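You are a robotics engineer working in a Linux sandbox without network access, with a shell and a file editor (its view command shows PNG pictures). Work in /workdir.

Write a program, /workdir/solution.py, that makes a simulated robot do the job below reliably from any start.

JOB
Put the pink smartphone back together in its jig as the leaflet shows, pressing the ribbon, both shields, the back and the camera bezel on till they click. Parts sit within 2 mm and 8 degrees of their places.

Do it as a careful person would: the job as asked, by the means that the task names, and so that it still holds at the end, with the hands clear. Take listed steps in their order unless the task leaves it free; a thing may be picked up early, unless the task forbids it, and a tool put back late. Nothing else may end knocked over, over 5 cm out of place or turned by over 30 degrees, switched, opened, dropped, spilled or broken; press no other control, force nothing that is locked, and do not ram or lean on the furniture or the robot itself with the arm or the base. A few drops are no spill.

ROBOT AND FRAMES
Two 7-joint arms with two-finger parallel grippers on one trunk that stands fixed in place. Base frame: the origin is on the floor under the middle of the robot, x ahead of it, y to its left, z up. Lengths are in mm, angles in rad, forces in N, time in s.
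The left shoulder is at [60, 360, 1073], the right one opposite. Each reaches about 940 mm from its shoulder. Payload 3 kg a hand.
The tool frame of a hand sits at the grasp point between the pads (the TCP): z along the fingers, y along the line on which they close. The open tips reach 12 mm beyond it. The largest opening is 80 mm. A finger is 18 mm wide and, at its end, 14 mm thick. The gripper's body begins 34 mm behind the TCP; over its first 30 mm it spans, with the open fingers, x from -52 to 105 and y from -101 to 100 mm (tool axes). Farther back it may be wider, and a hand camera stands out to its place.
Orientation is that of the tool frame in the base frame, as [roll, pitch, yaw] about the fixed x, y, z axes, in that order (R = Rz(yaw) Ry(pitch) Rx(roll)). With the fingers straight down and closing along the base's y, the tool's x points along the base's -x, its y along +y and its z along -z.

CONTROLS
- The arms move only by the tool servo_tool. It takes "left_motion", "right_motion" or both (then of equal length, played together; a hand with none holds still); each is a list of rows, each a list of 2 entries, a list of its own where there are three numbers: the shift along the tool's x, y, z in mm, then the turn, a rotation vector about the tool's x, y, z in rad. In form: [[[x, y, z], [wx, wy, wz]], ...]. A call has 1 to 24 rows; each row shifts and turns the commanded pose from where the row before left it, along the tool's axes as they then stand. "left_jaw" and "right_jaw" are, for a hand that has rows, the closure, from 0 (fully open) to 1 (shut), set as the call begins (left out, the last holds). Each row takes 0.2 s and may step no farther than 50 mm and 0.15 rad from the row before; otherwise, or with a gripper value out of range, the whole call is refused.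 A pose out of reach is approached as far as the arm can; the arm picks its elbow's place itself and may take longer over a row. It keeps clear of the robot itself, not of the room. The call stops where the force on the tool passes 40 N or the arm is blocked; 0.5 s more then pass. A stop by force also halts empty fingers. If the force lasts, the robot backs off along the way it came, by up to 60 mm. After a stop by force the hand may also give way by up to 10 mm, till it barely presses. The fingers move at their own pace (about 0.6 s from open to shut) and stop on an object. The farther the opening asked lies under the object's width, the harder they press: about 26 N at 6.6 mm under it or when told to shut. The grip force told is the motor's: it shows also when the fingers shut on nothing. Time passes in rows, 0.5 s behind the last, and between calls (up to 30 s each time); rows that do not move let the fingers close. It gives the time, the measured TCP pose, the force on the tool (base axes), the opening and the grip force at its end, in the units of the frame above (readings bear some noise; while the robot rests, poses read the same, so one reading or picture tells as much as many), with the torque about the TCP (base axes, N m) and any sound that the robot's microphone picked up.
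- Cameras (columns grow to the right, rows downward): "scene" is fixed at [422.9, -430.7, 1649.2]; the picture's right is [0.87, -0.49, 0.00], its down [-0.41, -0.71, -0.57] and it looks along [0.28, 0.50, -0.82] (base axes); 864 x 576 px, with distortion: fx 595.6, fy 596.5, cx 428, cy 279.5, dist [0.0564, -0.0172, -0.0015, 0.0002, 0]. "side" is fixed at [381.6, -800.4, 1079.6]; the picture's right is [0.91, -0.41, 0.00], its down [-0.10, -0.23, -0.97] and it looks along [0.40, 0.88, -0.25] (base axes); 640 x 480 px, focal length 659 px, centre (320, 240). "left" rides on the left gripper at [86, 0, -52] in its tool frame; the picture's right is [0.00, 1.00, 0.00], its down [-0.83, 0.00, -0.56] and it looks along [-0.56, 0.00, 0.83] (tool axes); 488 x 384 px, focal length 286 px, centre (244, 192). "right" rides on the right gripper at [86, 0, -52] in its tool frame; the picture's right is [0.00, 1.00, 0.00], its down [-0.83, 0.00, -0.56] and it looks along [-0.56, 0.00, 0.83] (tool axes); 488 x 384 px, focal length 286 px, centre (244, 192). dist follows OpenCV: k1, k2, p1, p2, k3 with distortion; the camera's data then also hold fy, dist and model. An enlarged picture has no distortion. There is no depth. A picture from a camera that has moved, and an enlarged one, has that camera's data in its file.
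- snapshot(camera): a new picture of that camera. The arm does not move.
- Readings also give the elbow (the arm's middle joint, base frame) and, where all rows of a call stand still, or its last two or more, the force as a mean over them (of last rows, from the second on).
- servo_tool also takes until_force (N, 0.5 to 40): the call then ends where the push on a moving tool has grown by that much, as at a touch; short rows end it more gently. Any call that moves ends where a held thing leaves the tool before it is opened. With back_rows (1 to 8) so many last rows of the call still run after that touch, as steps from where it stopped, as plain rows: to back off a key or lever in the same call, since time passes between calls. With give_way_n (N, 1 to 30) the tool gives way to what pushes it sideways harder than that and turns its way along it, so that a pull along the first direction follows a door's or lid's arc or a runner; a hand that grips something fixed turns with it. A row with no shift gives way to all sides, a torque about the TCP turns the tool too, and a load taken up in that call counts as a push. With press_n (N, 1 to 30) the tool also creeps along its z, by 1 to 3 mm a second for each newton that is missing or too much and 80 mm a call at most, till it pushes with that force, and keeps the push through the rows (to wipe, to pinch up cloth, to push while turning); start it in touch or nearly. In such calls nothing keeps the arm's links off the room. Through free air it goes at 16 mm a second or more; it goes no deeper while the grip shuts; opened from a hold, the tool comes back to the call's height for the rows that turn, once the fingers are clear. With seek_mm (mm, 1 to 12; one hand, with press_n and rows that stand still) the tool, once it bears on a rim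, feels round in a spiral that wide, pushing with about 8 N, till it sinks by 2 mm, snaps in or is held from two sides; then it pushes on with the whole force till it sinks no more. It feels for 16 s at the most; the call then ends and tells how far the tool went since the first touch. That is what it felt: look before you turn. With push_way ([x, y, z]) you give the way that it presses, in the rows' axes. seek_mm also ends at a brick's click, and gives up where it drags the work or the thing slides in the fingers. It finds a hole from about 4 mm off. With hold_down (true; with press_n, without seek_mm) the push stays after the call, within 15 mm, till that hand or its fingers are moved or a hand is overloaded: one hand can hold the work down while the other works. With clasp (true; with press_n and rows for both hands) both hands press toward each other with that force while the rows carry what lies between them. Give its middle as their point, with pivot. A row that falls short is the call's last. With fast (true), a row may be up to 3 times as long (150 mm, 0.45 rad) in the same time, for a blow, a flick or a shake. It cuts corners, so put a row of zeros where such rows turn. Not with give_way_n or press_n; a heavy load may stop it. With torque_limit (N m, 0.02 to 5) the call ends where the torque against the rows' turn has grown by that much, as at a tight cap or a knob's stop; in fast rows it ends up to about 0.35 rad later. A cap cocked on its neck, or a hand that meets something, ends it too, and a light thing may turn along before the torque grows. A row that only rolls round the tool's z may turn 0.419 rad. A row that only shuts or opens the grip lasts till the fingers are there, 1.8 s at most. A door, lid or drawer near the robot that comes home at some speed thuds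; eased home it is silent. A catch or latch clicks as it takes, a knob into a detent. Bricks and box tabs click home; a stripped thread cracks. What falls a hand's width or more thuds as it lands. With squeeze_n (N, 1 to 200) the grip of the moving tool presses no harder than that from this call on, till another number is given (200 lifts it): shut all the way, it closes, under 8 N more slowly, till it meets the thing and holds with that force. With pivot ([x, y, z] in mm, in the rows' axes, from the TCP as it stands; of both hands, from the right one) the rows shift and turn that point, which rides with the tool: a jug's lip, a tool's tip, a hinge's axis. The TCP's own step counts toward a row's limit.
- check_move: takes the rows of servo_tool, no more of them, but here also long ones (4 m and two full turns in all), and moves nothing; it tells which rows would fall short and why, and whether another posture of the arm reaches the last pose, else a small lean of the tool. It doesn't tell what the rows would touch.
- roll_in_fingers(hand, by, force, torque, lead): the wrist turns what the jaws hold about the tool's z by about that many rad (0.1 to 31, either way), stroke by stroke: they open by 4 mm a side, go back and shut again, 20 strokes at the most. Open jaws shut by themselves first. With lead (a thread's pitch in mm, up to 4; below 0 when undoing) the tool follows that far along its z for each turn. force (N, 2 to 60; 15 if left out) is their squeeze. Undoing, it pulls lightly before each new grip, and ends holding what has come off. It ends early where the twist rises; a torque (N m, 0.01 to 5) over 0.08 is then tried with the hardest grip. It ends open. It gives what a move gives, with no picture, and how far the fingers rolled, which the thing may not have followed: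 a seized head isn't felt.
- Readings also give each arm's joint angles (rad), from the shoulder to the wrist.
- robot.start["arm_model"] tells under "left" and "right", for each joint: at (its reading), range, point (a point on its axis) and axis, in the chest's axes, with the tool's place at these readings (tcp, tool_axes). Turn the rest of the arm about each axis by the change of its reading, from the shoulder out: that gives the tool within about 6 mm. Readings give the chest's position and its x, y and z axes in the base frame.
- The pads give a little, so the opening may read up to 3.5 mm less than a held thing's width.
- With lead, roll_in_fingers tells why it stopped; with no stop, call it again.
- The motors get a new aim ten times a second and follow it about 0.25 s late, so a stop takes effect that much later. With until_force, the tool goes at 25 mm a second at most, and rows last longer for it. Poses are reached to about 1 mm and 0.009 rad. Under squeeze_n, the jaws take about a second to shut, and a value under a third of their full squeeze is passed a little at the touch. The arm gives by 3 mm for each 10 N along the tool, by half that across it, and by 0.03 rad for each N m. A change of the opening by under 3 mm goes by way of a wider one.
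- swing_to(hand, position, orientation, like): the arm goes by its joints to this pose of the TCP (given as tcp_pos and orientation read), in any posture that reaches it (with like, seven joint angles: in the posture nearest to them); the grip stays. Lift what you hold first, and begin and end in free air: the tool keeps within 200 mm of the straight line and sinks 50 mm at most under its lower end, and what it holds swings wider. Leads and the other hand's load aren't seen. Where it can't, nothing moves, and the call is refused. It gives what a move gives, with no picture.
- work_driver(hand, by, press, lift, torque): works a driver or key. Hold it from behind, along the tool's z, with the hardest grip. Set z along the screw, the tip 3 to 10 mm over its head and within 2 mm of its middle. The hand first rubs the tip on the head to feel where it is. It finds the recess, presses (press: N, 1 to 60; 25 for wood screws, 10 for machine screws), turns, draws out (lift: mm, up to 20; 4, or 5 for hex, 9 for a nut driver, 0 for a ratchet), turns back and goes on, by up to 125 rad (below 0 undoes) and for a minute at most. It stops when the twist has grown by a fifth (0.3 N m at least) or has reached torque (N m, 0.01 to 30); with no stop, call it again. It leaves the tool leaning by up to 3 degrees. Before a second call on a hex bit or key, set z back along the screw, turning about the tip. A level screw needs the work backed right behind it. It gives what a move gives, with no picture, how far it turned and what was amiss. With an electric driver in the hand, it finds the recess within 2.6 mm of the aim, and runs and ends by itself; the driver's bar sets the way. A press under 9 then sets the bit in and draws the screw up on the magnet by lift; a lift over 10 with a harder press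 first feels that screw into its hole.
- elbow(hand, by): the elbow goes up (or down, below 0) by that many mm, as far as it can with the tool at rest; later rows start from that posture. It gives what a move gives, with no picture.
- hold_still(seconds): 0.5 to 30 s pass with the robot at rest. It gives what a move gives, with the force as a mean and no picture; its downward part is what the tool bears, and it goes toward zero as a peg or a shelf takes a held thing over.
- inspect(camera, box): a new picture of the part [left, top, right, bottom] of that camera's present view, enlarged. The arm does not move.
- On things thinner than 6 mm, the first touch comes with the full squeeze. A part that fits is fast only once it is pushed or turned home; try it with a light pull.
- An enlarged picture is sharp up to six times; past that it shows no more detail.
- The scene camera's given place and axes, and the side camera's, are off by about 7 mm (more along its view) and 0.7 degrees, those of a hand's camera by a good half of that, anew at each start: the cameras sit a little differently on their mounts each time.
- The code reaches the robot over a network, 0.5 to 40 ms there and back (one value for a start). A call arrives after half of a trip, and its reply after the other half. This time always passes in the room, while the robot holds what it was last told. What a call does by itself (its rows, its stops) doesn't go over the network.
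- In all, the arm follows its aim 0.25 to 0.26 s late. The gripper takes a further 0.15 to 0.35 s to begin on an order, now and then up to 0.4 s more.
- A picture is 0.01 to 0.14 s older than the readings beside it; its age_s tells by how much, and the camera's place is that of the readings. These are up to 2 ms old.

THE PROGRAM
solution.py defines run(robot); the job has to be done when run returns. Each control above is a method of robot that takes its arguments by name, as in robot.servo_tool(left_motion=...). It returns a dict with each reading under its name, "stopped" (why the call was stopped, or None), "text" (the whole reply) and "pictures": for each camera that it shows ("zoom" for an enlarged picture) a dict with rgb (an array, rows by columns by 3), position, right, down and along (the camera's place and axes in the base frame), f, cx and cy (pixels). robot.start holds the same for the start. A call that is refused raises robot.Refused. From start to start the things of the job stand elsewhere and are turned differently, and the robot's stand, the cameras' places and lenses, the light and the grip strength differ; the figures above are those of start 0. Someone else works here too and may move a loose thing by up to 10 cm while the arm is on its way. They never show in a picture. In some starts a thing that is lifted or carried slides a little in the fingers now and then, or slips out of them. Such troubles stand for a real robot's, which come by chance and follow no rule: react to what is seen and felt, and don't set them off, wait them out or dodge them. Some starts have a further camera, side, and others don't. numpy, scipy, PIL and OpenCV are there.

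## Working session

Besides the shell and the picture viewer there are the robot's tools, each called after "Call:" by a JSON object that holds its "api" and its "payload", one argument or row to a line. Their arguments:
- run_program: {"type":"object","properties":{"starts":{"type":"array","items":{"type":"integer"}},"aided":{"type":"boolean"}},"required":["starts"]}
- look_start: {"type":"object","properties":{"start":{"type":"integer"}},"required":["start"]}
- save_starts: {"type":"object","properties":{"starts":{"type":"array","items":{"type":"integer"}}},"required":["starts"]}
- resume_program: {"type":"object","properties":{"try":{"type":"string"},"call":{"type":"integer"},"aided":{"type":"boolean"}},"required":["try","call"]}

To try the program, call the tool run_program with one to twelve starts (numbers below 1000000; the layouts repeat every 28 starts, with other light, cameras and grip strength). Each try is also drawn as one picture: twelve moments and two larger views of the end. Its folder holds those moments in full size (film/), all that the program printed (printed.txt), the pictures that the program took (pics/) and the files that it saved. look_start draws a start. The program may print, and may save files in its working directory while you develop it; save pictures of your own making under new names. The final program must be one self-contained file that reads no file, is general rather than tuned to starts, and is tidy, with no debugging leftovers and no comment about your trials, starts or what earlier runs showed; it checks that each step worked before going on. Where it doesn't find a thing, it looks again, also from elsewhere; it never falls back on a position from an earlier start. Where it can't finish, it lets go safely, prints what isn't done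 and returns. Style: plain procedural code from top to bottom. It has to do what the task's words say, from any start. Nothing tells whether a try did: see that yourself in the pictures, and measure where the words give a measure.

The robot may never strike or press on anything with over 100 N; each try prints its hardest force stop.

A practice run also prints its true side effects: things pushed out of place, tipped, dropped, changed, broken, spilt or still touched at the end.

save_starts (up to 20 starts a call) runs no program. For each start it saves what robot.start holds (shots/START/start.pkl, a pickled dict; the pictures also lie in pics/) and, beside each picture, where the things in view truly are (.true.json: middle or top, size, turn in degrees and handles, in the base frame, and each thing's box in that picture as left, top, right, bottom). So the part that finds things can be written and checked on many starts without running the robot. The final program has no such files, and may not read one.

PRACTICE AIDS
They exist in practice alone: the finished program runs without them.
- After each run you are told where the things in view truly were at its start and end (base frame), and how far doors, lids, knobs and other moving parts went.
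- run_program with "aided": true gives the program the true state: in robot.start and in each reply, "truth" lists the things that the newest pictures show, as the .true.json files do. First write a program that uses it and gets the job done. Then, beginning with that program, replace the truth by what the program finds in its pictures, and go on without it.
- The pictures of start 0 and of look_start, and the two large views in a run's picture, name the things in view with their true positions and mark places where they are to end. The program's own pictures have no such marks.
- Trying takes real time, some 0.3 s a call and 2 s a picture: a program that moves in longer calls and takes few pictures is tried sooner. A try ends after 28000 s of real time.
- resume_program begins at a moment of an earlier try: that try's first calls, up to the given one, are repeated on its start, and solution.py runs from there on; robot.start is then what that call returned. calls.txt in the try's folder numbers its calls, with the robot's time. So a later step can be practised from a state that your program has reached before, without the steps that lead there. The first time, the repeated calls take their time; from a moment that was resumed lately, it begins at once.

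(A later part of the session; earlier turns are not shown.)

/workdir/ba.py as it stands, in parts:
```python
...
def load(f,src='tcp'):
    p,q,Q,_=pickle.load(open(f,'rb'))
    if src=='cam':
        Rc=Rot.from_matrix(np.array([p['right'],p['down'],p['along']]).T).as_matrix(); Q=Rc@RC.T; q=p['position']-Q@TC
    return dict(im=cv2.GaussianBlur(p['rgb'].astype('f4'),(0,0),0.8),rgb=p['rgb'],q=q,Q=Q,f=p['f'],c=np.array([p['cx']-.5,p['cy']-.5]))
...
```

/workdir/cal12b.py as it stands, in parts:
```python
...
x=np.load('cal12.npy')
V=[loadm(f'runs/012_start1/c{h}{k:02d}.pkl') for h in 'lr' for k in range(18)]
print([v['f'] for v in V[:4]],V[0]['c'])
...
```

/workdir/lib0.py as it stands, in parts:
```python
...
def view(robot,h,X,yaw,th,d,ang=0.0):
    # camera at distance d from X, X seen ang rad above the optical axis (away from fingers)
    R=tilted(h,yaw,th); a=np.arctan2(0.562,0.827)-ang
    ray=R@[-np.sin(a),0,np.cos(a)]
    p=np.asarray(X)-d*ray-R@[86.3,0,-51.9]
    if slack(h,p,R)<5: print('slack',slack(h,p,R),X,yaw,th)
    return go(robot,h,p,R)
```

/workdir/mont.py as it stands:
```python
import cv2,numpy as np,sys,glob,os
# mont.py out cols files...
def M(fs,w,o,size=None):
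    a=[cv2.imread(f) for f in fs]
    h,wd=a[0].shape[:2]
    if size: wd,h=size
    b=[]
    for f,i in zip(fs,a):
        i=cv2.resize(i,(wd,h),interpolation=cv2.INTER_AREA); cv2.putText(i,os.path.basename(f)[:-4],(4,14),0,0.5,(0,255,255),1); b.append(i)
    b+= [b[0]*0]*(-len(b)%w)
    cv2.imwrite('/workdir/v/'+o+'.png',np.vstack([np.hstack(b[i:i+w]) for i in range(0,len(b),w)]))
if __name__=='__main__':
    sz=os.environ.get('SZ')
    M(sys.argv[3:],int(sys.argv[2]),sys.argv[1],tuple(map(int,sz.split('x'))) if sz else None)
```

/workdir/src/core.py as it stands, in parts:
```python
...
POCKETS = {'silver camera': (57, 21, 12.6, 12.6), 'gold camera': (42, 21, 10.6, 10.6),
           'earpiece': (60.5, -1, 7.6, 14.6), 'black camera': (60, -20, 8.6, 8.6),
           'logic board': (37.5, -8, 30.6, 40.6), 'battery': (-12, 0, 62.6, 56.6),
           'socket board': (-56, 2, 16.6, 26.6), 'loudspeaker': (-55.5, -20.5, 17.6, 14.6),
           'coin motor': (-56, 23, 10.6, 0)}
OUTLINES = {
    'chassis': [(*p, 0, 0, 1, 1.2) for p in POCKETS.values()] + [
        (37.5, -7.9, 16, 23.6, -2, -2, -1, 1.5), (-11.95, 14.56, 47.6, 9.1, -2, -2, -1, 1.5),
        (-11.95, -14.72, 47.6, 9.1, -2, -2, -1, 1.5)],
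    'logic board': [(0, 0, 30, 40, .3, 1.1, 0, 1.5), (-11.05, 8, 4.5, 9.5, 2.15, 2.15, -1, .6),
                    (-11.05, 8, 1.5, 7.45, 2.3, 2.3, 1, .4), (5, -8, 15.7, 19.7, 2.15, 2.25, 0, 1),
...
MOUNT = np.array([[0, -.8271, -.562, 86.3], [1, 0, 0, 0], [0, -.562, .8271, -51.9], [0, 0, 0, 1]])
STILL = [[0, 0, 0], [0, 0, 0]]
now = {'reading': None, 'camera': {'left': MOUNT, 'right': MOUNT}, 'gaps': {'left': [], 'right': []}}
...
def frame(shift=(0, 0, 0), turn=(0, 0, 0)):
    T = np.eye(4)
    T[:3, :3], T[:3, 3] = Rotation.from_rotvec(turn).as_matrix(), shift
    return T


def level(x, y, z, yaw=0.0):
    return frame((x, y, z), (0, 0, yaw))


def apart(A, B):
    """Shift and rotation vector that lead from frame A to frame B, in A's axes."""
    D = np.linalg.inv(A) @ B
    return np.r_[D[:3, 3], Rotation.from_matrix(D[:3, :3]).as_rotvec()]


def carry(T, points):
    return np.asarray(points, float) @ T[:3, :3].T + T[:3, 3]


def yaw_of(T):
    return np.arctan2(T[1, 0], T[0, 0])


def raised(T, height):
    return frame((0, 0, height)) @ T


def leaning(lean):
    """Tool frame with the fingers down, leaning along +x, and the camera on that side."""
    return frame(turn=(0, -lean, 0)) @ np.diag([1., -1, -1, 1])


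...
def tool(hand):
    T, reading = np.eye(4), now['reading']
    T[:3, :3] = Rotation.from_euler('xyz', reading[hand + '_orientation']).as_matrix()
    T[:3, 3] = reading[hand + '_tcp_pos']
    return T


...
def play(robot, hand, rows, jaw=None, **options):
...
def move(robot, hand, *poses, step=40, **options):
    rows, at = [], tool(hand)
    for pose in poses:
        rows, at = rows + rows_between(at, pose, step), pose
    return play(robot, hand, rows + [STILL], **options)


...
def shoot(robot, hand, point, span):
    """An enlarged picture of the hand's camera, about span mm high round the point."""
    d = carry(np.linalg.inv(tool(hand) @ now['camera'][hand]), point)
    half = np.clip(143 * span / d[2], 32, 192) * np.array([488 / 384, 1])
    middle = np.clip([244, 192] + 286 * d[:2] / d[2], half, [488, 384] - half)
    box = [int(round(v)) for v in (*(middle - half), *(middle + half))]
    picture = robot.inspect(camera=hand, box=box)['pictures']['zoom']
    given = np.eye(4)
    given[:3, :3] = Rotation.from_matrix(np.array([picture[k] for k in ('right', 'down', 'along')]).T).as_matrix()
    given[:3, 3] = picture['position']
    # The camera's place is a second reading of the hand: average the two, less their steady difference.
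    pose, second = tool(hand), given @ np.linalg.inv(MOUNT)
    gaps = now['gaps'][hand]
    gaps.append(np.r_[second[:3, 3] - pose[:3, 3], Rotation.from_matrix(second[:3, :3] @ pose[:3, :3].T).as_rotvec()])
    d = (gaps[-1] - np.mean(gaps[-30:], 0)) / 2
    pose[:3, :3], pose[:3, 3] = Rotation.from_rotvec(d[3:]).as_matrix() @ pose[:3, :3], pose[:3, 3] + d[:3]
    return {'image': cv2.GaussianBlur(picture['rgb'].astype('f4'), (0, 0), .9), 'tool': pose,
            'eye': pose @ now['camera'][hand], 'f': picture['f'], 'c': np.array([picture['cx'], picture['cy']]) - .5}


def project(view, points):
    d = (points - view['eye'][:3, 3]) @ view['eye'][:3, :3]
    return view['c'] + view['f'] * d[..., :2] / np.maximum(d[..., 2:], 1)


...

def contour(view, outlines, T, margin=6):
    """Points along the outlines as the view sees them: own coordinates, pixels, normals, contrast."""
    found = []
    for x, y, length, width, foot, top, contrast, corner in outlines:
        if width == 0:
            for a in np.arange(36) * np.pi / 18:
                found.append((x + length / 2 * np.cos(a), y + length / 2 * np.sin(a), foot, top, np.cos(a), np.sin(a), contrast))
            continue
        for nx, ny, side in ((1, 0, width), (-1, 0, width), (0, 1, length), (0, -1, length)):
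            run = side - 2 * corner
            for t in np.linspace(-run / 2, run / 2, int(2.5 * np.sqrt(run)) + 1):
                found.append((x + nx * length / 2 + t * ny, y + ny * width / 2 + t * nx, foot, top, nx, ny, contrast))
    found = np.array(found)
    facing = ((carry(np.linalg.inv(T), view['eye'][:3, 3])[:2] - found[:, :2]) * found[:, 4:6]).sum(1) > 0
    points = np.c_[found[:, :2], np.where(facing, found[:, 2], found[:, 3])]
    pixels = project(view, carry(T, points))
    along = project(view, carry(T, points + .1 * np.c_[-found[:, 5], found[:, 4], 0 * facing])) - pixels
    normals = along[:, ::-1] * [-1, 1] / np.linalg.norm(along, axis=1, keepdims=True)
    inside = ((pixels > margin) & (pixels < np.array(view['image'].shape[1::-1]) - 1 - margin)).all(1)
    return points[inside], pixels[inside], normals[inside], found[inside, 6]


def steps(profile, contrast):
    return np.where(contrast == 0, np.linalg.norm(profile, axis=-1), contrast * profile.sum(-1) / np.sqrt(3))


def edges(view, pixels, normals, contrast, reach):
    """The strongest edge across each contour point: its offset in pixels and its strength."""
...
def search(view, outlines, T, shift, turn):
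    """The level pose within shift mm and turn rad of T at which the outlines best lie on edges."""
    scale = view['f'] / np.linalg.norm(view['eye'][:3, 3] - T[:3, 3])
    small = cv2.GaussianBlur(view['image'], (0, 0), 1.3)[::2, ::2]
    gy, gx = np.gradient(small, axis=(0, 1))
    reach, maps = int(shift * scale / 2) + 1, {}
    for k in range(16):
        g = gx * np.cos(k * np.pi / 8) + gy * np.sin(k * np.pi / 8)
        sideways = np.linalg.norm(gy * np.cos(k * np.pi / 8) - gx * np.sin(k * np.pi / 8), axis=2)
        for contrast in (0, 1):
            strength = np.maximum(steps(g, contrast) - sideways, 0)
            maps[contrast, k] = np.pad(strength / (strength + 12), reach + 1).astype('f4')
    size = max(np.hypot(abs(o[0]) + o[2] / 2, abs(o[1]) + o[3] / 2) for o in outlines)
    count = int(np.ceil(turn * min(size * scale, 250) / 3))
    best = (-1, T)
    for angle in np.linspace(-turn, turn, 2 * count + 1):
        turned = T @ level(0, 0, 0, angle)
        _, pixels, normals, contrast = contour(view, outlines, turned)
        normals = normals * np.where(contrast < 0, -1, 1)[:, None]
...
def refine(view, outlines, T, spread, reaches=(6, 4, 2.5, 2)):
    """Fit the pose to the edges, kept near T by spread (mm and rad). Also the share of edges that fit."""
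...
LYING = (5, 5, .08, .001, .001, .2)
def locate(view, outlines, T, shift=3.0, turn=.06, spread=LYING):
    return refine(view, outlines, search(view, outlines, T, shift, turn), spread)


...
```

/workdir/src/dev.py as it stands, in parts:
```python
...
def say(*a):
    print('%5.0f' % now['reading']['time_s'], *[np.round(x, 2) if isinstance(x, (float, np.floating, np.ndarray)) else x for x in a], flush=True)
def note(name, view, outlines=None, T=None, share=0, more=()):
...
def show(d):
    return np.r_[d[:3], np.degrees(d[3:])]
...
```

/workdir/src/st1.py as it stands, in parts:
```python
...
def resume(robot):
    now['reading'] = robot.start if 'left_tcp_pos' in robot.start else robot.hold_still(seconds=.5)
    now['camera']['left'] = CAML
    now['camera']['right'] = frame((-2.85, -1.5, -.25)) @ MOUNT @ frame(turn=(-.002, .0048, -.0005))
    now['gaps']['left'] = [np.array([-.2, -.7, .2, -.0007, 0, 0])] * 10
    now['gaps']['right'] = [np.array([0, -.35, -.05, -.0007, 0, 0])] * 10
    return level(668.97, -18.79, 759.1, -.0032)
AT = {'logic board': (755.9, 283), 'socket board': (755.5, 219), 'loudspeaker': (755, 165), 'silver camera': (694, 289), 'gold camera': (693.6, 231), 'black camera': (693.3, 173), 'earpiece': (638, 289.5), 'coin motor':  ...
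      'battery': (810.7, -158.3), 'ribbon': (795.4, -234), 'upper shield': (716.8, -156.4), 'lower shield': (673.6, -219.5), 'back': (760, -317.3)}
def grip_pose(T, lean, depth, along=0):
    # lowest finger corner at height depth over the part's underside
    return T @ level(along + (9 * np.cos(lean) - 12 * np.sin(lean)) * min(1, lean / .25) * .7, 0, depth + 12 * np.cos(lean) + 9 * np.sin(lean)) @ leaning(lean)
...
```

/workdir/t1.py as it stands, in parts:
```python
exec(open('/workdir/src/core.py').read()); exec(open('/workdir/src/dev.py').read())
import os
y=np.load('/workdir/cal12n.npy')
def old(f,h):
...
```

View /workdir/v/a.png

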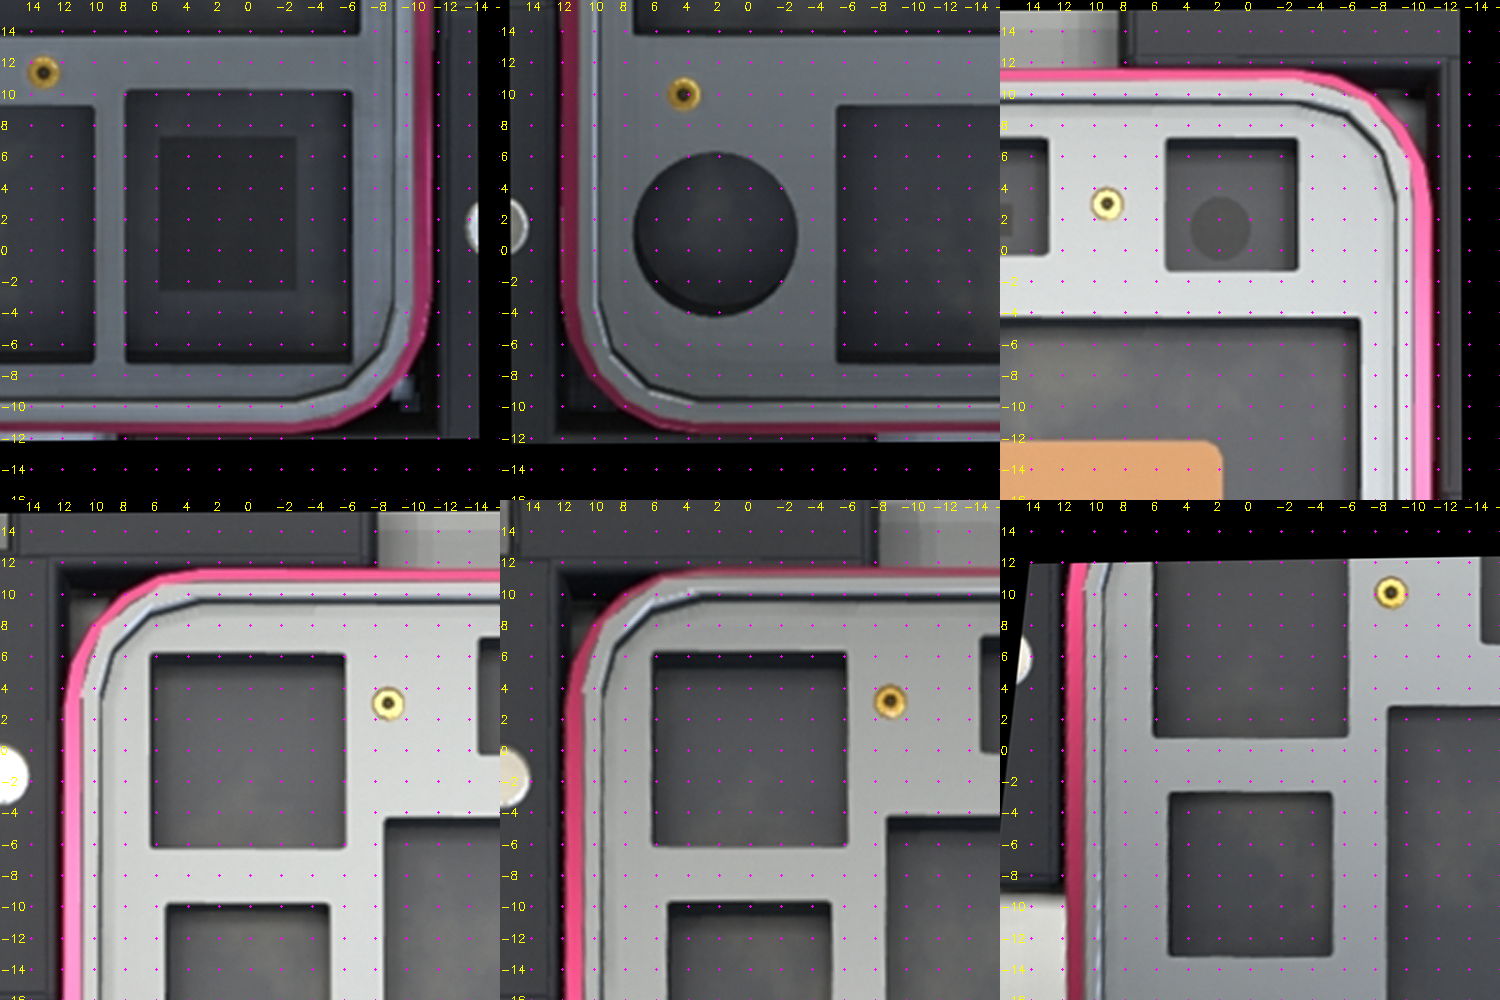

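```bash
cd /workdir/src; python3 - <<'EOF'
s=open('core.py').read()
s=s.replace("""    return np.where(contrast == 0, np.linalg.norm(profile, axis=-1), contrast * profile.sum(-1) / np.sqrt(3))
""","""    lighter, greener = profile.sum(-1) / np.sqrt(3), (profile[..., 1] - profile[..., 0]) / np.sqrt(2)
    return np.where(contrast == 0, np.linalg.norm(profile, axis=-1),
                    np.sign(contrast) * np.where(abs(contrast) == 1, lighter, greener))
""")
s=s.replace("for contrast in (0, 1):","for contrast in {abs(o[6]) for o in outlines}:")
s=s.replace("strength = np.maximum(steps(g, contrast) - sideways, 0)","strength = np.maximum(steps(g, np.array(contrast)) - sideways, 0)")
open('core.py','w').write(s)
EOF
cd ..; cat > t4.py <<'EOF'
exec(open('/workdir/src/core.py').read()); exec(open('/workdir/src/dev.py').read())
import glob
y=np.load('/workdir/cal12n.npy')
def old(f,h):
    p,q,Q,_=pickle.load(open(f,'rb')); T=np.eye(4); T[:3,:3]=Q; T[:3,3]=q
    c=y[:6] if h=='l' else y[6:12]
    return {'image': cv2.GaussianBlur(p['rgb'].astype('f4'), (0, 0), .9),'tool':T,'eye':T@frame(c[:3])@MOUNT@frame(turn=c[3:]),'f':p['f'],'c':np.array([p['cx'],p['cy']])-.5}
rows={}
for h in 'lr':
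  for k in range(18):
    v=old(f'runs/012_start1/c{h}{k:02d}.pkl',h)
    T,sh=locate(v,OUTLINES['chassis'],level(765,-20.3,759),2,.02,(1,1,.3,.002,.002,.01))
    for nm,o in (('lip',(0,0,135.6,63.6,0,1,-2,9)),('outer',(0,0,138,66,-3,-.5,2,9)),('coin',(-56,23,10.6,0,0,0,1,0))):
        P,px,n,c=contour(v,[o],T)
        if not len(P): continue
        off,st=edges(v,px,n,c,9)
        out=np.zeros_like(P)
        if nm=='coin': out[:,:2]=(P[:,:2]-[-56,23])/5.3
        else: e=abs(P[:,0])>o[2]/2-.01; out[e,0]=np.sign(P[e,0]); out[~e,1]=np.sign(P[~e,1])
        a=((project(v,carry(T,P+out*.1))-px)*n).sum(1)*10; b=((project(v,carry(T,P+[0,0,.1]))-px)*n).sum(1)*10
        for i in range(len(P)):
            if st[i]>4: rows.setdefault((nm,'foot' if P[i,2]==o[4] else 'top', 'u' if abs(out[i,0])>.7 else 'v'),[]).append((a[i],b[i],off[i],out[i,0]*a[i]+0,out[i,1]*a[i]))
for key,r in sorted(rows.items()):
    r=np.array(r); s=least_squares(lambda x:r[:,:2]@x-r[:,2],[0,0],loss='cauchy',f_scale=.5)
    s2=least_squares(lambda x:r[:,[0,3,4]]@x-r[:,2],[0,0,0],loss='cauchy',f_scale=.5)
    print(key,len(r),'out,dz',s.x,'med',np.median(abs(s.fun)).round(2),'outl',(abs(s.fun)>1).mean().round(2),s2.x)
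EOF
python3 t4.py
```

```text
('coin', 'foot', 'u') 324 out,dz [-0.02 -0.01] med 0.06 outl 0.0 [-0.02  0.    0.  ]
('coin', 'foot', 'v') 324 out,dz [-0.02 -0.01] med 0.07 outl 0.0 [-0.02  0.    0.  ]
('lip', 'foot', 'v') 37 out,dz [-0.29  0.03] med 0.14 outl 0.0 [-0.28  0.   -0.01]
('lip', 'top', 'u') 463 out,dz [-0.29 -0.16] med 0.22 outl 0.0 [-0.37  0.02  0.  ]
('lip', 'top', 'v') 574 out,dz [-0.26 -0.23] med 0.17 outl 0.0 [-0.31  0.    0.01]
('outer', 'foot', 'v') 17 out,dz [-0.07  2.69] med 0.29 outl 0.06 [ 0.09  0.   -0.19]
('outer', 'top', 'u') 470 out,dz [-0.22  0.39] med 0.22 outl 0.0 [-0.03 -0.07  0.  ]
('outer', 'top', 'v') 567 out,dz [-0.15  0.26] med 0.28 outl 0.03 [-0.08  0.   -0.01]
```

```bash
cd /workdir/runs/006_start0; python3 /workdir/mont.py a 3 rib_s.png up_s.png lo_s.png back_s.png bez_s.png bat_s.png; cd ../005_start0; python3 /workdir/mont.py b 3 z00.png z01.png z02.png z21.png snap.png
```

```text
(no output)
```

View /workdir/v/a.png

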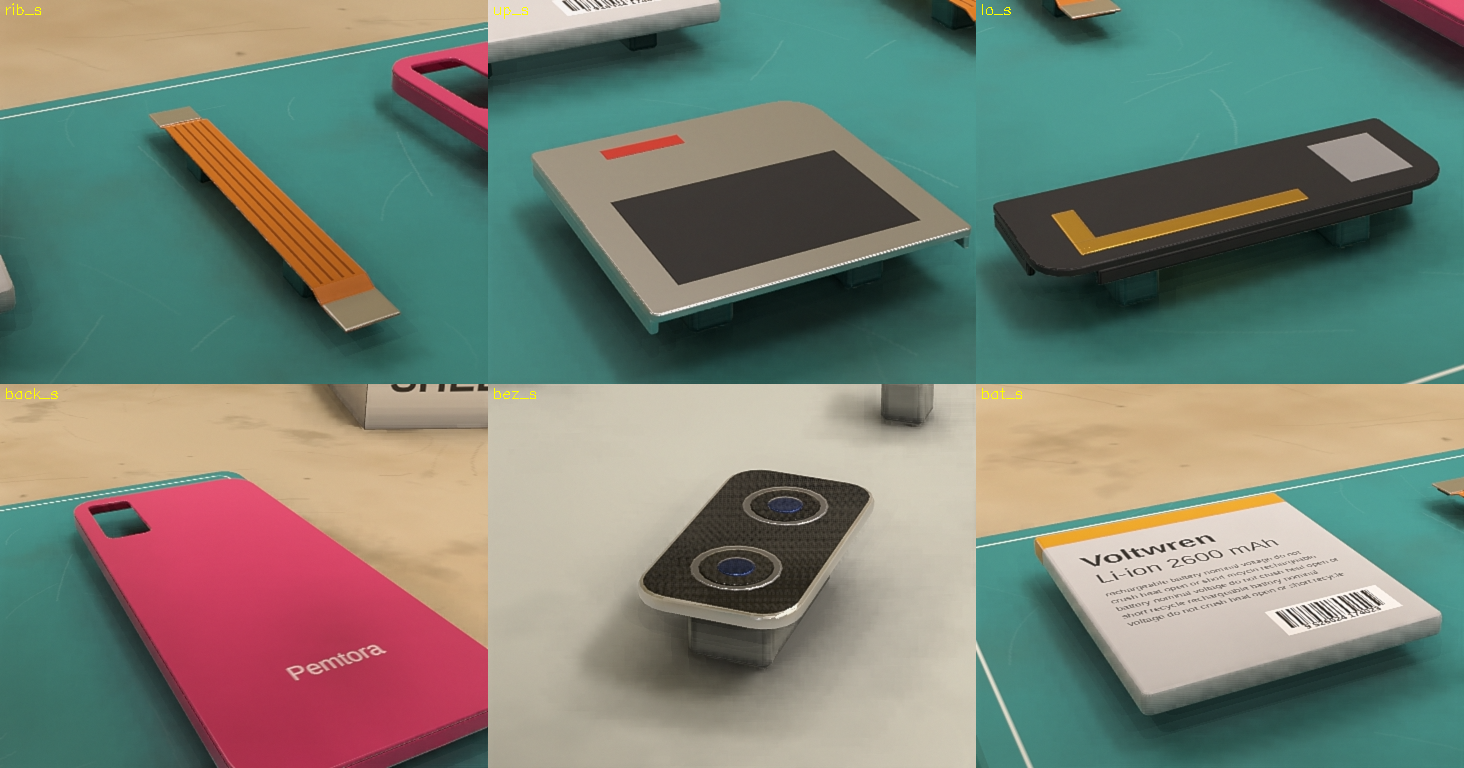

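```bash
cd /workdir/src; python3 - <<'EOF'
s=open('core.py').read()
s=s.replace("""        (-11.95, -14.72, 47.6, 9.1, -2, -2, -1, 1.5)],""","""        (-11.95, -14.72, 47.6, 9.1, -2, -2, -1, 1.5), (0, 0, 135.05, 63.05, 0, .8, -2, 9)],""")
s=s.replace("""    return {'image': cv2.GaussianBlur(picture['rgb'].astype('f4'), (0, 0), .9), 'tool': pose,
""","""    gap = now['reading'][hand + '_grip_width'] / 2 - .6
    fingers = [(pose @ frame(turn=(0, 0, side)), low, high) for side in (0, np.pi) for low, high in
               (((-9.6, gap, -9), (9.6, gap + 16, 12.3)), ((-13, gap, -60), (13, gap + 26, -8)))]
    return {'image': cv2.GaussianBlur(picture['rgb'].astype('f4'), (0, 0), .9), 'tool': pose, 'screens': fingers,
""")
s=s.replace("""def contour(view,""","""def screened(view, points):
    \"\"\"Which points lie behind one of the view's screens, each a box (frame, low corner, high corner).\"\"\"
    hidden = np.zeros(len(points), bool)
    for T, low, high in view['screens']:
        back = np.linalg.inv(T)
        eye = carry(back, view['eye'][:3, 3])
        a, b = ((np.array(corner) - eye) / (carry(back, points) - eye + 1e-9) for corner in (low, high))
        enter, leave = np.minimum(a, b).max(1), np.maximum(a, b).min(1)
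        hidden |= (enter < leave) & (enter < 1) & (leave > 0)
    return hidden


def contour(view,""")
s=s.replace("""    return points[inside], pixels""","""    inside &= ~screened(view, carry(T, points))
    return points[inside], pixels""")
open('core.py','w').write(s)

s=open('st1.py').read()
s=s[:s.index('def grip_pose')]
s+='''
TALL = {'logic board': 2.3, 'socket board': 3, 'loudspeaker': 3.7, 'silver camera': 5.2, 'gold camera': 5.2, 'black camera': 3.9, 'earpiece': 3.2, 'coin motor': 3.4, 'bezel': 2.8, 'battery': 3.6, 'ribbon': .3, 'upper shield': 3, 'lower shield': 3.3, 'back': 5}
now['placed'] = {}
def size(name):
    o = OUTLINES[name][0]; return o[2], o[3] or o[2]
def body(name, T):
    L, W = size(name); return (T, (-L / 2 - .1, -W / 2 - .1, 0), (L / 2 + .1, W / 2 + .1, TALL[name] - .3))
def grip_pose(T, lean, depth, along=0):
    # lowest finger corner at height depth over the part's underside
    return T @ level(along + (9 * np.cos(lean) - 12 * np.sin(lean)) * .55, 0, depth + 12 * np.cos(lean) + 9 * np.sin(lean)) @ leaning(lean)
def settle(robot, hand, goal, H, half, tol, ztol, tries=25, shake=1.5):
    """Nudge till the frame H in the hand reads within tol of goal."""
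    for k in range(tries):
        e = apart(tool(hand) @ H, goal)
        miss = max(abs(e[0]) + abs(e[5]) * half[1], abs(e[1]) + abs(e[5]) * half[0])
        if miss < tol + .008 * k and abs(e[2]) < ztol and np.abs(e[3:]).max() < .012: return k
        e[3:] *= np.abs(e[3:]) > .0052
        e[:3] *= np.where(np.abs(e[:3]) > 1.2, .9, .6)
        to = tool(hand) @ H @ frame(e[:3], e[3:]) @ np.linalg.inv(H)
        if k % 2 and tol < .5: move(robot, hand, raised(to, shake), to)
        else: move(robot, hand, to, step=2)
    return tries
def phone(view, C, held=(), spread=(.3, .3, .08, .001, .001, .003), shift=0):
    v = dict(view, screens=view['screens'] + [body(n, C @ T) for n, T in now['placed'].items()] + list(held))
    if shift: C = search(v, OUTLINES['chassis'], C, shift, .03)
    C, sh = refine(v, OUTLINES['chassis'], C, spread, (4, 3, 2, 2))
    return C, sh, v
def pick(robot, h, name, lean, depth, squeeze=5, along=0):
    L, W = size(name); O = OUTLINES[name]; span = max(L, W * .8) + 10
    T = level(*AT[name], 753.1, -.005 if h == 'left' else -.02)
    G = grip_pose(T, lean, depth, along)
    move(robot, h, raised(tool(h), 25), raised(G, 40), raised(G, 22), jaw=min(80, W + 14), squeeze_n=squeeze)
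    v = shoot(robot, h, T[:3, 3], span + 6); T, sh = locate(v, O, T, 6); note('see' + name, v, O, T, sh)
    if name == 'coin motor': T = level(*T[:3, 3])
    G = grip_pose(T, lean, depth, along)
    move(robot, h, raised(G, 2), step=5); n = settle(robot, h, G, np.eye(4), (0, 0), .6, .55); e0 = show(apart(T, T @ np.linalg.inv(G) @ tool(h))); e0 = tool(h)[:3, 3] - G[:3, 3]
    r = play(robot, h, [STILL] * 8, jaw=0, squeeze_n=squeeze)
    v = shoot(robot, h, T[:3, 3], span)
    d = apart(G, v['tool']); T1 = T.copy(); T1[:3, :3] = level(0, 0, 0, yaw_of(v['tool'])) [:3, :3]; T1 = T1 @ frame((0, apart(T1, v['tool'])[1], 0))
    T2, sh = locate(v, O, T1, 1.5, 0, (1, .15, .08, .002, .002, .002)); note('shut' + name, v, O, T2, sh)
    H = np.linalg.inv(v['tool']) @ T2
    say('pick', name, n, e0, 'w', r[h + '_grip_width'], r[h + '_grasp_force'], 'moved', show(apart(T, T2)), 'Hy', H[1, 3], sh)
    move(robot, h, raised(tool(h), 20), step=5)
    return H
HELD = (.3, .15, .05, .002, .01, .002)
def lowest(G):
    return carry(G, [(x, 0, 12) for x in (-9, 9)])[:, 2].min()
def place(robot, h, name, H, C, goal, floor=.8, off=(0, 0), tol=.2, rest=2):
    L, W = size(name); O = OUTLINES[name]; span = max(L, W * .8) + 30
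    G = C @ goal @ np.linalg.inv(H)
    move(robot, h, raised(G, 40), raised(G, 20))
    v = shoot(robot, h, carry(C, (goal[0, 3] * .6, 0, 0)), 80); C, sh, v = phone(v, C, [body(name, v['tool'] @ H)], LYING, 3); note('ch' + name, v, OUTLINES['chassis'], C, sh)
    drop = max(rest, C[2, 3] + floor - lowest(G)) + .85
    move(robot, h, raised(C @ goal @ np.linalg.inv(H), drop + 3), step=5)
    for k in range(4):
        aim = C @ frame((*off, drop)) @ goal
        n = settle(robot, h, aim, H, (L / 2, W / 2), tol, .65)
        v = shoot(robot, h, (tool(h) @ H)[:3, 3], span)
        T, s1 = locate(v, O, v['tool'] @ H, 1, 0, HELD); C2, s2, v2 = phone(v, C, [body(name, T)])
        note('hover' + name, v, O, T, s1); note('hoverc' + name, v2, OUTLINES['chassis'], C2, s2)
        e = apart(C2 @ goal, T)
        say(' hover', n, show(e), 'slip', show(apart(v['tool'] @ H, T))[[0, 1, 4]], 'dC', show(apart(C, C2))[[0, 1, 2, 5]], s1, s2, now['reading'][h + '_wrist_force'][2])
        if np.abs(e[:2] - off).max() < tol + .08: break
        H = np.linalg.inv(v['tool']) @ T; C = C2
    r = play(robot, h, [STILL] * 4, jaw=min(80, W + 4))
    move(robot, h, raised(tool(h), 25), step=5)
    check(robot, h, name, C, goal)
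    return C
def check(robot, h, name, C, goal):
    L, W = size(name); O = OUTLINES[name]; span = max(L, W * .8) + 30
    v = shoot(robot, h, (C @ goal)[:3, 3], span)
    C, s2, v2 = phone(v, C, [body(name, C @ goal)])
    T, s1 = locate(v, O, C @ goal, 4, .1, (2, 2, .02, .002, .002, .1)); T3, s3 = refine(v, O, T, (2, 2, .7, .1, .1, .1)); note('after' + name, v, O, T, s1)
    say(' AFTER', name, show(apart(C @ goal, T))[[0, 1, 5]], s1, 'free', show(apart(C @ goal, T3)), s3, s2)
    now['placed'][name] = goal
    return T
'''
open('st1.py','w').write(s)
EOF
cat > e5.py <<'EOF'
def run(robot):
    C = resume(robot); h = 'left'
    for name, depth, off in (('logic board', -.4, (0, .5)), ('gold camera', 1.5, (.5, 0)), ('silver camera', 1.5, (0, -.5)), ('earpiece', .7, (-.5, 0)), ('black camera', .7, (0, .5)), ('socket board', -.4, (.5, 0)), ('loudspeaker', 1, (0, .5)), ('coin motor', .7, (.5, 0))):
        H = pick(robot, h, name, .25, depth)
        C = place(robot, h, name, H, C, level(*POCKETS[name][:2], -2), off=off, tol=.15)
    move(robot, h, raised(tool(h), 40), level(520, 300, 900) @ leaning(.25))
    h = 'right'; move(robot, h, level(650, -250, 850) @ leaning(.25)); name = 'battery'
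    H = pick(robot, h, name, .25, .7, 10)
    C = place(robot, h, name, H, C, level(*POCKETS[name][:2], -2))
    print(C.tolist())
EOF
cat core.py dev.py st1.py e5.py > ../solution.py
```

```text
(no output)
```

Call:
{"api": "resume_program", "payload": {
  "try": "015_start1",
  "call": 28,
  "aided": true
}}

```text
start 1: the program ran to its end; ended at 471 s after 380 calls; force stops 0; side effects: pr jig was pushed out of place; picture: runs/019_start1/film.png
truly, at the start (base frame, mm): blue logic board middle [756.0, 283.0, 754.0], turned -90.0 degrees; green socket board middle [755.0, 219.0, 754.0], turned -90.0 degrees; loudspeaker module middle [755.0, 165.0, 755.0], turned -90.0 degrees; large silver camera middle [694.0, 289.0, 756.0], turned -90.0 degrees; gold wide camera middle [694.0, 231.0, 756.0], turned -90.0 degrees; small black camera middle [693.0, 173.0, 755.0], turned -90.0 degrees; red earpiece middle [638.0, 290.0, 755.0], turned -90.0 degrees; coin motor middle [638.0, 231.0, 755.0], turned -90.0 degrees; silver flat battery middle [811.0, -158.0, 755.0], turned -91.0 degrees; orange ribbon strip middle [795.0, -234.0, 753.0], turned -91.0 degrees; steel upper shield middle [717.0, -156.0, 755.0], turned -91.0 degrees; black lower shield middle [674.0, -219.0, 755.0], turned -91.0 degrees; pink back shell middle [760.0, -317.0, 756.0], turned -91.0 degrees; camera bezel middle [637.0, 174.0, 754.0], turned -90.0 degrees; white sorting board middle [694.0, 231.0, 746.0], turned -90.0 degrees; teal sorting board middle [751.0, -235.0, 748.0], turned -91.0 degrees
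truly, at the end (base frame, mm): blue logic board middle [706.0, -27.0, 758.0], turned -90.0 degrees; green socket board middle [613.0, -17.0, 758.0], turned -90.0 degrees; loudspeaker module middle [614.0, -39.0, 759.0], turned -91.0 degrees; large silver camera middle [726.0, 2.0, 760.0], turned -90.0 degrees; gold wide camera middle [712.0, 2.0, 761.0], turned -90.0 degrees; small black camera middle [729.0, -39.0, 759.0], turned -90.0 degrees; red earpiece middle [729.0, -20.0, 759.0], turned -89.0 degrees; coin motor middle [613.0, 4.0, 759.0], turned -102.0 degrees; silver flat battery middle [657.0, -19.0, 759.0], turned -90.0 degrees; orange ribbon strip middle [795.0, -234.0, 753.0], turned -91.0 degrees; steel upper shield middle [717.0, -156.0, 755.0], turned -91.0 degrees; black lower shield middle [674.0, -219.0, 755.0], turned -91.0 degrees; pink back shell middle [760.0, -317.0, 756.0], turned -91.0 degrees; pink phone chassis middle [669.0, -19.0, 757.0], turned -90.0 degrees; aluminium phone jig middle [669.0, -19.0, 749.0], turned -90.0 degrees; teal sorting board middle [751.0, -235.0, 748.0], turned -91.0 degrees
71  0.05  3.44  0.22  0.12 -0.22] slip [0.01 0.01 0.19] dC [ 0.32  0.   -0.02  0.01] 1.0 0.69 12.4
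  264  AFTER earpiece [-0.23  0.23  1.29] 0.76 free [ 0.09  0.23  0.42 -0.44  0.1   1.7 ] 0.8 0.4
  274 pick black camera 4 [ 0.14  0.12 -0.45] w 6.7 38.2 moved [-0.08  0.04 -0.    0.    0.    0.01] Hy -0.06 0.85
  292  hover 12 [ 0.17  0.68  3.49 -0.14  0.03 -0.18] slip [ 0.01 -0.06 -0.06] dC [ 0. -0.  0. -0.] 0.6 0.0 -0.6
  296  AFTER black camera [0.2  0.32 3.83] 0.68 free [ 0.27  0.51 -0.19  2.62 -2.79  0.22] 0.78 0.84
  304 pick socket board 0 [ 0.47  0.37 -0.06] w 26.1 4.2 moved [-0.06 -0.07  0.01  0.03  0.02 -0.15] Hy -0.06 0.79
  320  hover 10 [ 0.34  0.06  3.96  0.02  0.11 -0.01] slip [-0.02 -0.01  0.3 ] dC [ 0.01  0.01 -0.01 -0.02] 0.83 1.0 0.5
  324  AFTER socket board [ 0.1  -0.02  0.11] 0.85 free [-0.02 -0.02 -0.15 -0.08  0.51  0.11] 0.84 0.96
  334 pick loudspeaker 1 [-0.2  -0.18  0.05] w 13.7 5.9 moved [-0.28 -0.24  0.01  0.01  0.01  0.19] Hy 0.14 0.9
  350  hover 11 [0.08 0.31 3.06 0.24 0.12 0.33] slip [0.02 0.   0.08] dC [ 0.14  0.15 -0.01 -0.02] 0.62 1.0 -0.4
  354  AFTER loudspeaker [ 0.04 -0.21 -0.82] 0.67 free [ 0.25 -0.21  0.26 -0.14 -0.29 -0.91] 0.67 1.0
  364 pick coin motor 2 [0.41 0.04 0.24] w 8.7 23.3 moved [ 1.93 -0.03  0.02  0.    0.03 -0.19] Hy -0.04 0.7
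  379  hover 9 [ 0.18  0.05  3.01 -0.03  0.19  0.15] slip [-0.05  0.02  0.38] dC [0.03 0.09 0.   0.01] 1.0 0.94 0.4
  402  hover 23 [ 0.74  0.23  2.75 -0.02  0.5   0.15] slip [-0.03  0.    0.31] dC [-0.13  0.03  0.01  0.01] 1.0 0.93 -0.3
  414  hover 12 [ 0.17  0.21  3.26 -0.19  0.24  0.13] slip [-0.    0.    0.24] dC [ 0.2   0.02 -0.01 -0.01] 1.0 0.94 0.2
  433  hover 18 [ 0.45  0.26  3.   -0.18  0.4   0.12] slip [-0.01  0.    0.15] dC [-0.03 -0.03  0.    0.02] 1.0 0.94 0.2
  436  AFTER coin motor [-0.43 -0.34 -5.73] 0.86 free [-0.58 -0.37 -0.23 -0.35 -0.16 -5.73] 0.88 0.97
  456 pick battery 4 [-0.18 -0.24 -0.57] w 55.0 9.5 moved [-0.11 -0.4   0.03 -0.01  0.04  0.12] Hy 0.06 0.98
  467  hover 6 [-0.    0.01  3.77 -0.02  0.22 -0.05] slip [ 0.04 -0.04 -0.03] dC [-0.04 -0.17  0.03  0.06] 0.99 0.99 -1.0
  471  AFTER battery [-0.24 -0.01 -0.13] 0.93 free [-0.37 -0.01 -0.23 -0.13  0.02 -0.1 ] 0.93 0.82
[[0.9999920280725381, 0.003992644041619177, -5.0842170033999554e-05, 669.0228516253777], [-0.003992641149127581, 0.9999920277596449, 5.6866559122275525e-05, -19.053424079318], [5.106881263644698e-05, -5.666311124600261e-05, 0.9999999970906333, 759.2220893722916], [0.0, 0.0, 0.0, 1.0]]
```

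```bash
cd /workdir/runs/019_start1; head -24 printed.txt;  SZ=366x288 python3 /workdir/mont.py a 4 $(ls n*.jpg | grep -E 'after' | head -20) $(ls n*.jpg | grep -E 'hoverc' | awk 'NR%2==1' | head -7)
```

```text
   59 pick logic board 1 [ 0.57  0.25 -0.24] w 39.3 4.8 moved [ 0.14  0.52  0.03  0.01  0.02 -0.01] Hy -0.06 0.87
   82  hover 17 [-0.    1.05  4.22 -0.06  0.54  0.2 ] slip [0.03 0.01 0.29] dC [ 0.23 -0.26  0.01 -0.18] 0.96 0.96 0.1
   92  hover 10 [ 0.23  0.78  4.84 -0.15  0.06  0.25] slip [0.01 0.   0.03] dC [ 0.08 -0.13 -0.02 -0.04] 0.97 0.97 0.0
  100  hover 8 [ 0.09  0.46  4.73 -0.14  0.05  0.23] slip [ 0.01  0.   -0.  ] dC [0.04 0.07 0.01 0.02] 0.97 0.98 -0.8
  104  AFTER logic board [-0.11 -0.27 -0.01] 0.84 free [-0.06 -0.27  0.07 -0.21  0.16  0.09] 0.85 1.0
  115 pick gold camera 3 [0.29 0.31 0.16] w 8.9 17.3 moved [-0.34  0.2   0.   -0.    0.    0.14] Hy -0.1 0.77
  128  hover 7 [ 0.56  0.29  2.75 -0.22 -0.3  -0.22] slip [ 0.03 -0.01 -0.13] dC [-0.2  -0.33  0.02 -0.  ] 0.72 1.0 0.0
  139  hover 11 [ 0.36 -0.29  2.77 -0.21 -0.42 -0.28] slip [ 0.01  0.   -0.12] dC [ 0.17  0.25 -0.01  0.06] 0.71 1.0 0.8
  139  hover 0 [ 0.35 -0.33  2.76 -0.2  -0.51 -0.28] slip [ 0.01 -0.   -0.09] dC [ 0.03  0.05  0.   -0.  ] 0.7 1.0 0.8
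  164  hover 25 [ 1.16  0.57  3.35 -0.08 -0.11  0.25] slip [-0.  -0.  -0.1] dC [ 0.05 -0.11 -0.   -0.01] 0.73 1.0 -0.2
  168  AFTER gold camera [ 0.27 -0.09  3.43] 0.45 free [ 0.88 -0.21  0.27 -1.23 -4.74  2.29] 0.52 0.87
  176 pick silver camera 0 [0.11 0.46 0.55] w 11.7 5.7 moved [-0.31  0.23  0.02 -0.    0.02 -0.02] Hy -0.07 0.81
  203  hover 21 [ 0.45 -0.41  2.58  0.17 -0.38  0.02] slip [ 0.05 -0.02 -0.19] dC [-0.1  -0.13  0.01 -0.01] 0.82 0.84 0.3
  211  hover 8 [-0.33 -0.62  2.87 -0.14  0.1   0.01] slip [ 0.01 -0.   -0.14] dC [ 0.14  0.04 -0.01  0.03] 0.81 0.62 0.4
  226  hover 15 [ 0.13 -0.7   3.22 -0.14 -0.   -0.02] slip [ 0.01 -0.   -0.11] dC [-0.04  0.    0.    0.03] 0.81 0.62 -0.2
  232  AFTER silver camera [-0.13 -0.14  1.43] 0.74 free [-0.19  0.08 -0.22  2.44 -0.85  1.19] 0.82 0.79
  241 pick earpiece 1 [ 0.11 -0.24  0.26] w 13.6 4.5 moved [-0.11  0.48  0.   -0.    0.    0.33] Hy -0.08 1.0
  259  hover 12 [-0.71  0.05  3.44  0.22  0.12 -0.22] slip [0.01 0.01 0.19] dC [ 0.32  0.   -0.02  0.01] 1.0 0.69 12.4
  264  AFTER earpiece [-0.23  0.23  1.29] 0.76 free [ 0.09  0.23  0.42 -0.44  0.1   1.7 ] 0.8 0.4
  274 pick black camera 4 [ 0.14  0.12 -0.45] w 6.7 38.2 moved [-0.08  0.04 -0.    0.    0.    0.01] Hy -0.06 0.85
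  292  hover 12 [ 0.17  0.68  3.49 -0.14  0.03 -0.18] slip [ 0.01 -0.06 -0.06] dC [ 0. -0.  0. -0.] 0.6 0.0 -0.6
  296  AFTER black camera [0.2  0.32 3.83] 0.68 free [ 0.27  0.51 -0.19  2.62 -2.79  0.22] 0.78 0.84
  304 pick socket board 0 [ 0.47  0.37 -0.06] w 26.1 4.2 moved [-0.06 -0.07  0.01  0.03  0.02 -0.15] Hy -0.06 0.79
  320  hover 10 [ 0.34  0.06  3.96  0.02  0.11 -0.01] slip [-0.02 -0.01  0.3 ] dC [ 0.01  0.01 -0.01 -0.02] 0.83 1.0 0.5
```

View /workdir/v/a.png

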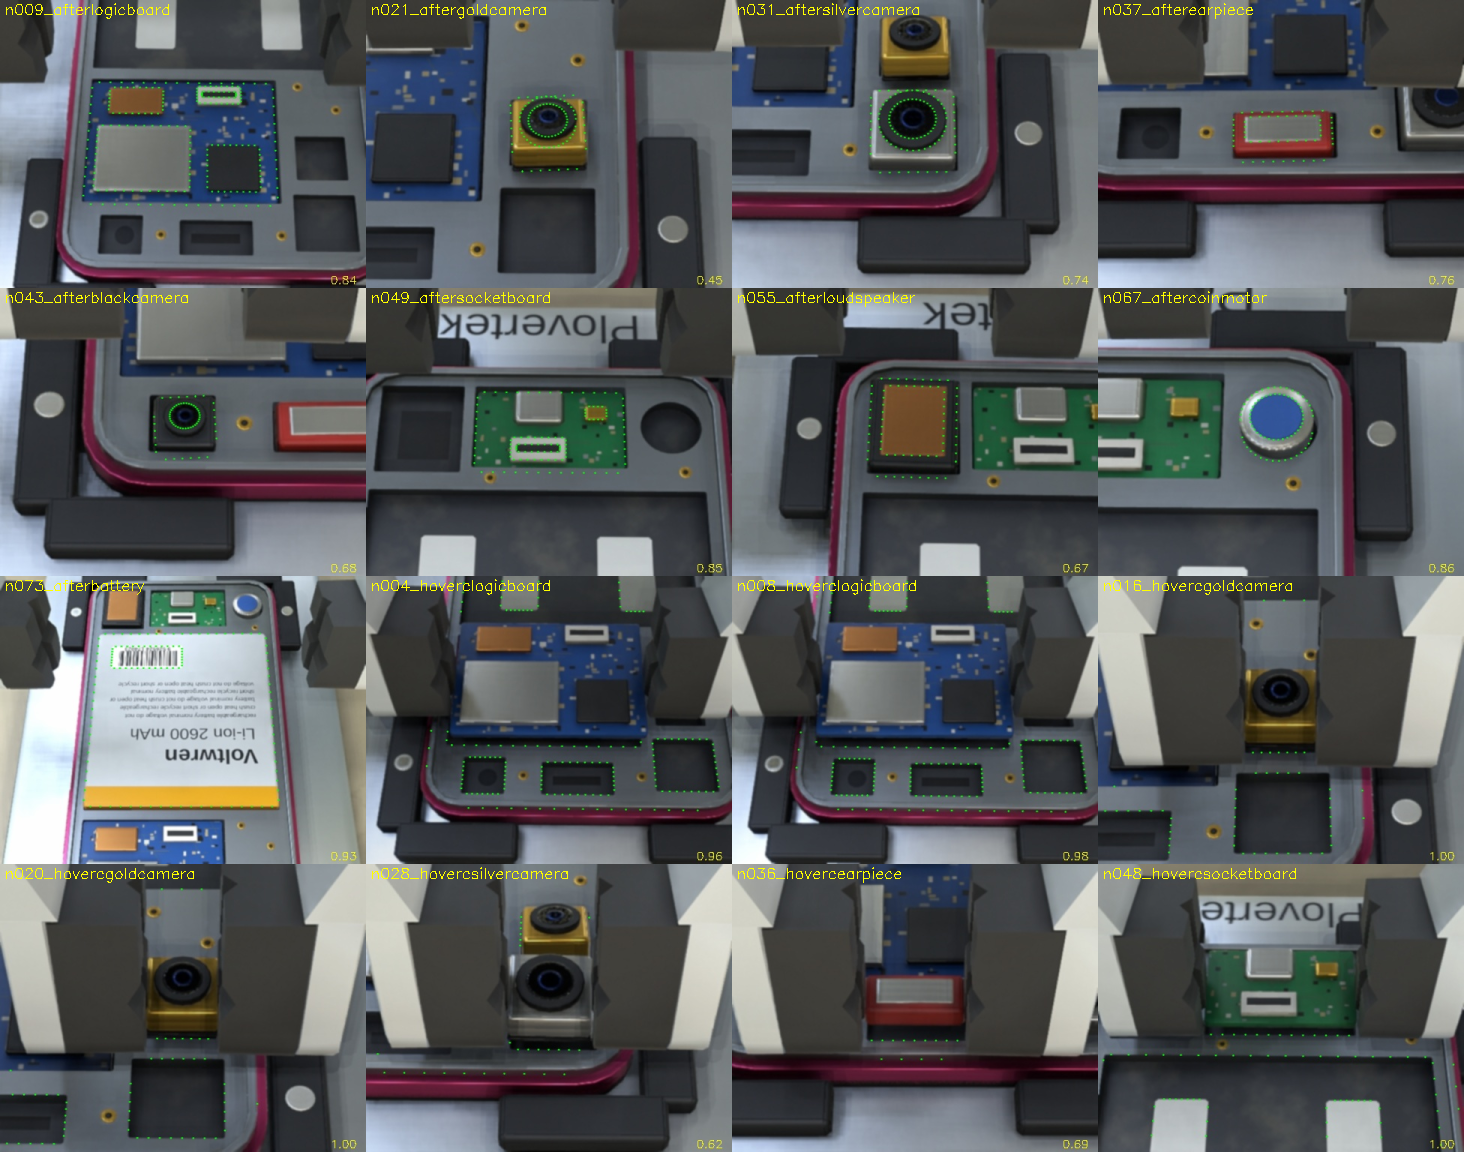

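```bash
cd /workdir/src; tail -2 ../runs/019_start1/calls.txt; cat >> st1.py <<'EOF'
def stylus(P, lean):
    """Tool frame with the lowest edge of the shut fingers at P's origin."""
    return P @ leaning(lean) @ frame((9, 0, -12))
def extra(r):
    return [l for l in r['text'].split('\n') if not any(l.startswith(k) for k in ('left', 'right', 'chest', 'time_s', 'truth'))]
def press(robot, h, C, u, v, z, force, lean=.25, flat=False):
    G = C @ level(u, v, z + 12) @ leaning(0) if flat else stylus(C @ level(u, v, z), lean)
    move(robot, h, raised(tool(h), 5), raised(G, 12), jaw=0); move(robot, h, raised(G, 3), step=3)
    r = move(robot, h, raised(G, -force * .3 - 2), step=1, until_force=force)
    say('press', u, v, force, 'z', apart(G, tool(h))[2], r[h + '_wrist_force'], r['stopped'], extra(r))
    move(robot, h, raised(G, 8), step=5)
EOF
cat > e6.py <<'EOF'
def run(robot):
    resume(robot); h = 'right'; C = level(669.02, -19.05, 759.15, -.004)
    for n in POCKETS: now['placed'][n] = level(*POCKETS[n][:2], -2)
    name = 'gold camera'; goal = now['placed'].pop(name)
    G = stylus(C @ level(42, 21, 4.5), .25)
    move(robot, h, raised(G, 15), jaw=0); move(robot, h, raised(G, 3), step=3)
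    r = move(robot, h, raised(G, -3), step=1, until_force=2); say('touch', apart(G, tool(h))[:3], r[h + '_wrist_force'], r['stopped'])
    R = tool(h)[:3, :3]
    r = play(robot, h, [[(R.T @ [-.5, -.2, 0]).tolist(), [0, 0, 0]]] * 4 + [STILL], press_n=2, push_way=(R.T @ [0, 0, -1]).tolist()); say('drag', tool(h)[:3, 3] - G[:3, 3], r[h + '_wrist_force'], r['stopped'], extra(r))
    move(robot, h, raised(G, 25), step=5, jaw=30)
    check(robot, h, name, C, goal)
    name = 'ribbon'; goal = level(-12.5, 0, 1.7)
    H = pick(robot, h, name, .1, -1)
    C = place(robot, h, name, H, C, goal, floor=1.6, tol=.3, rest=0)
    for u in (26.5, -51.5):
        for f in (5, 12, 25):
            press(robot, h, C, u, 0, .8, f)
    move(robot, h, raised(C @ goal @ np.linalg.inv(H), 25), jaw=60)
    check(robot, h, name, C, goal)
    print(C.tolist())
EOF
python3 - <<'EOF'
s=open('st1.py').read()
s=s.replace("r = play(robot, h, [STILL] * 8, jaw=0, squeeze_n=squeeze)","r = play(robot, h, [STILL] * 7, jaw=W - 2.5, squeeze_n=squeeze)")
s=s.replace("def pick(robot, h, name, lean, depth, squeeze=5,","def pick(robot, h, name, lean, depth, squeeze=8,")
open('st1.py','w').write(s)
EOF
cat core.py dev.py st1.py e6.py > ../solution.py
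```

```text
407 471.0 s servo_tool
408 471.0 s inspect
```

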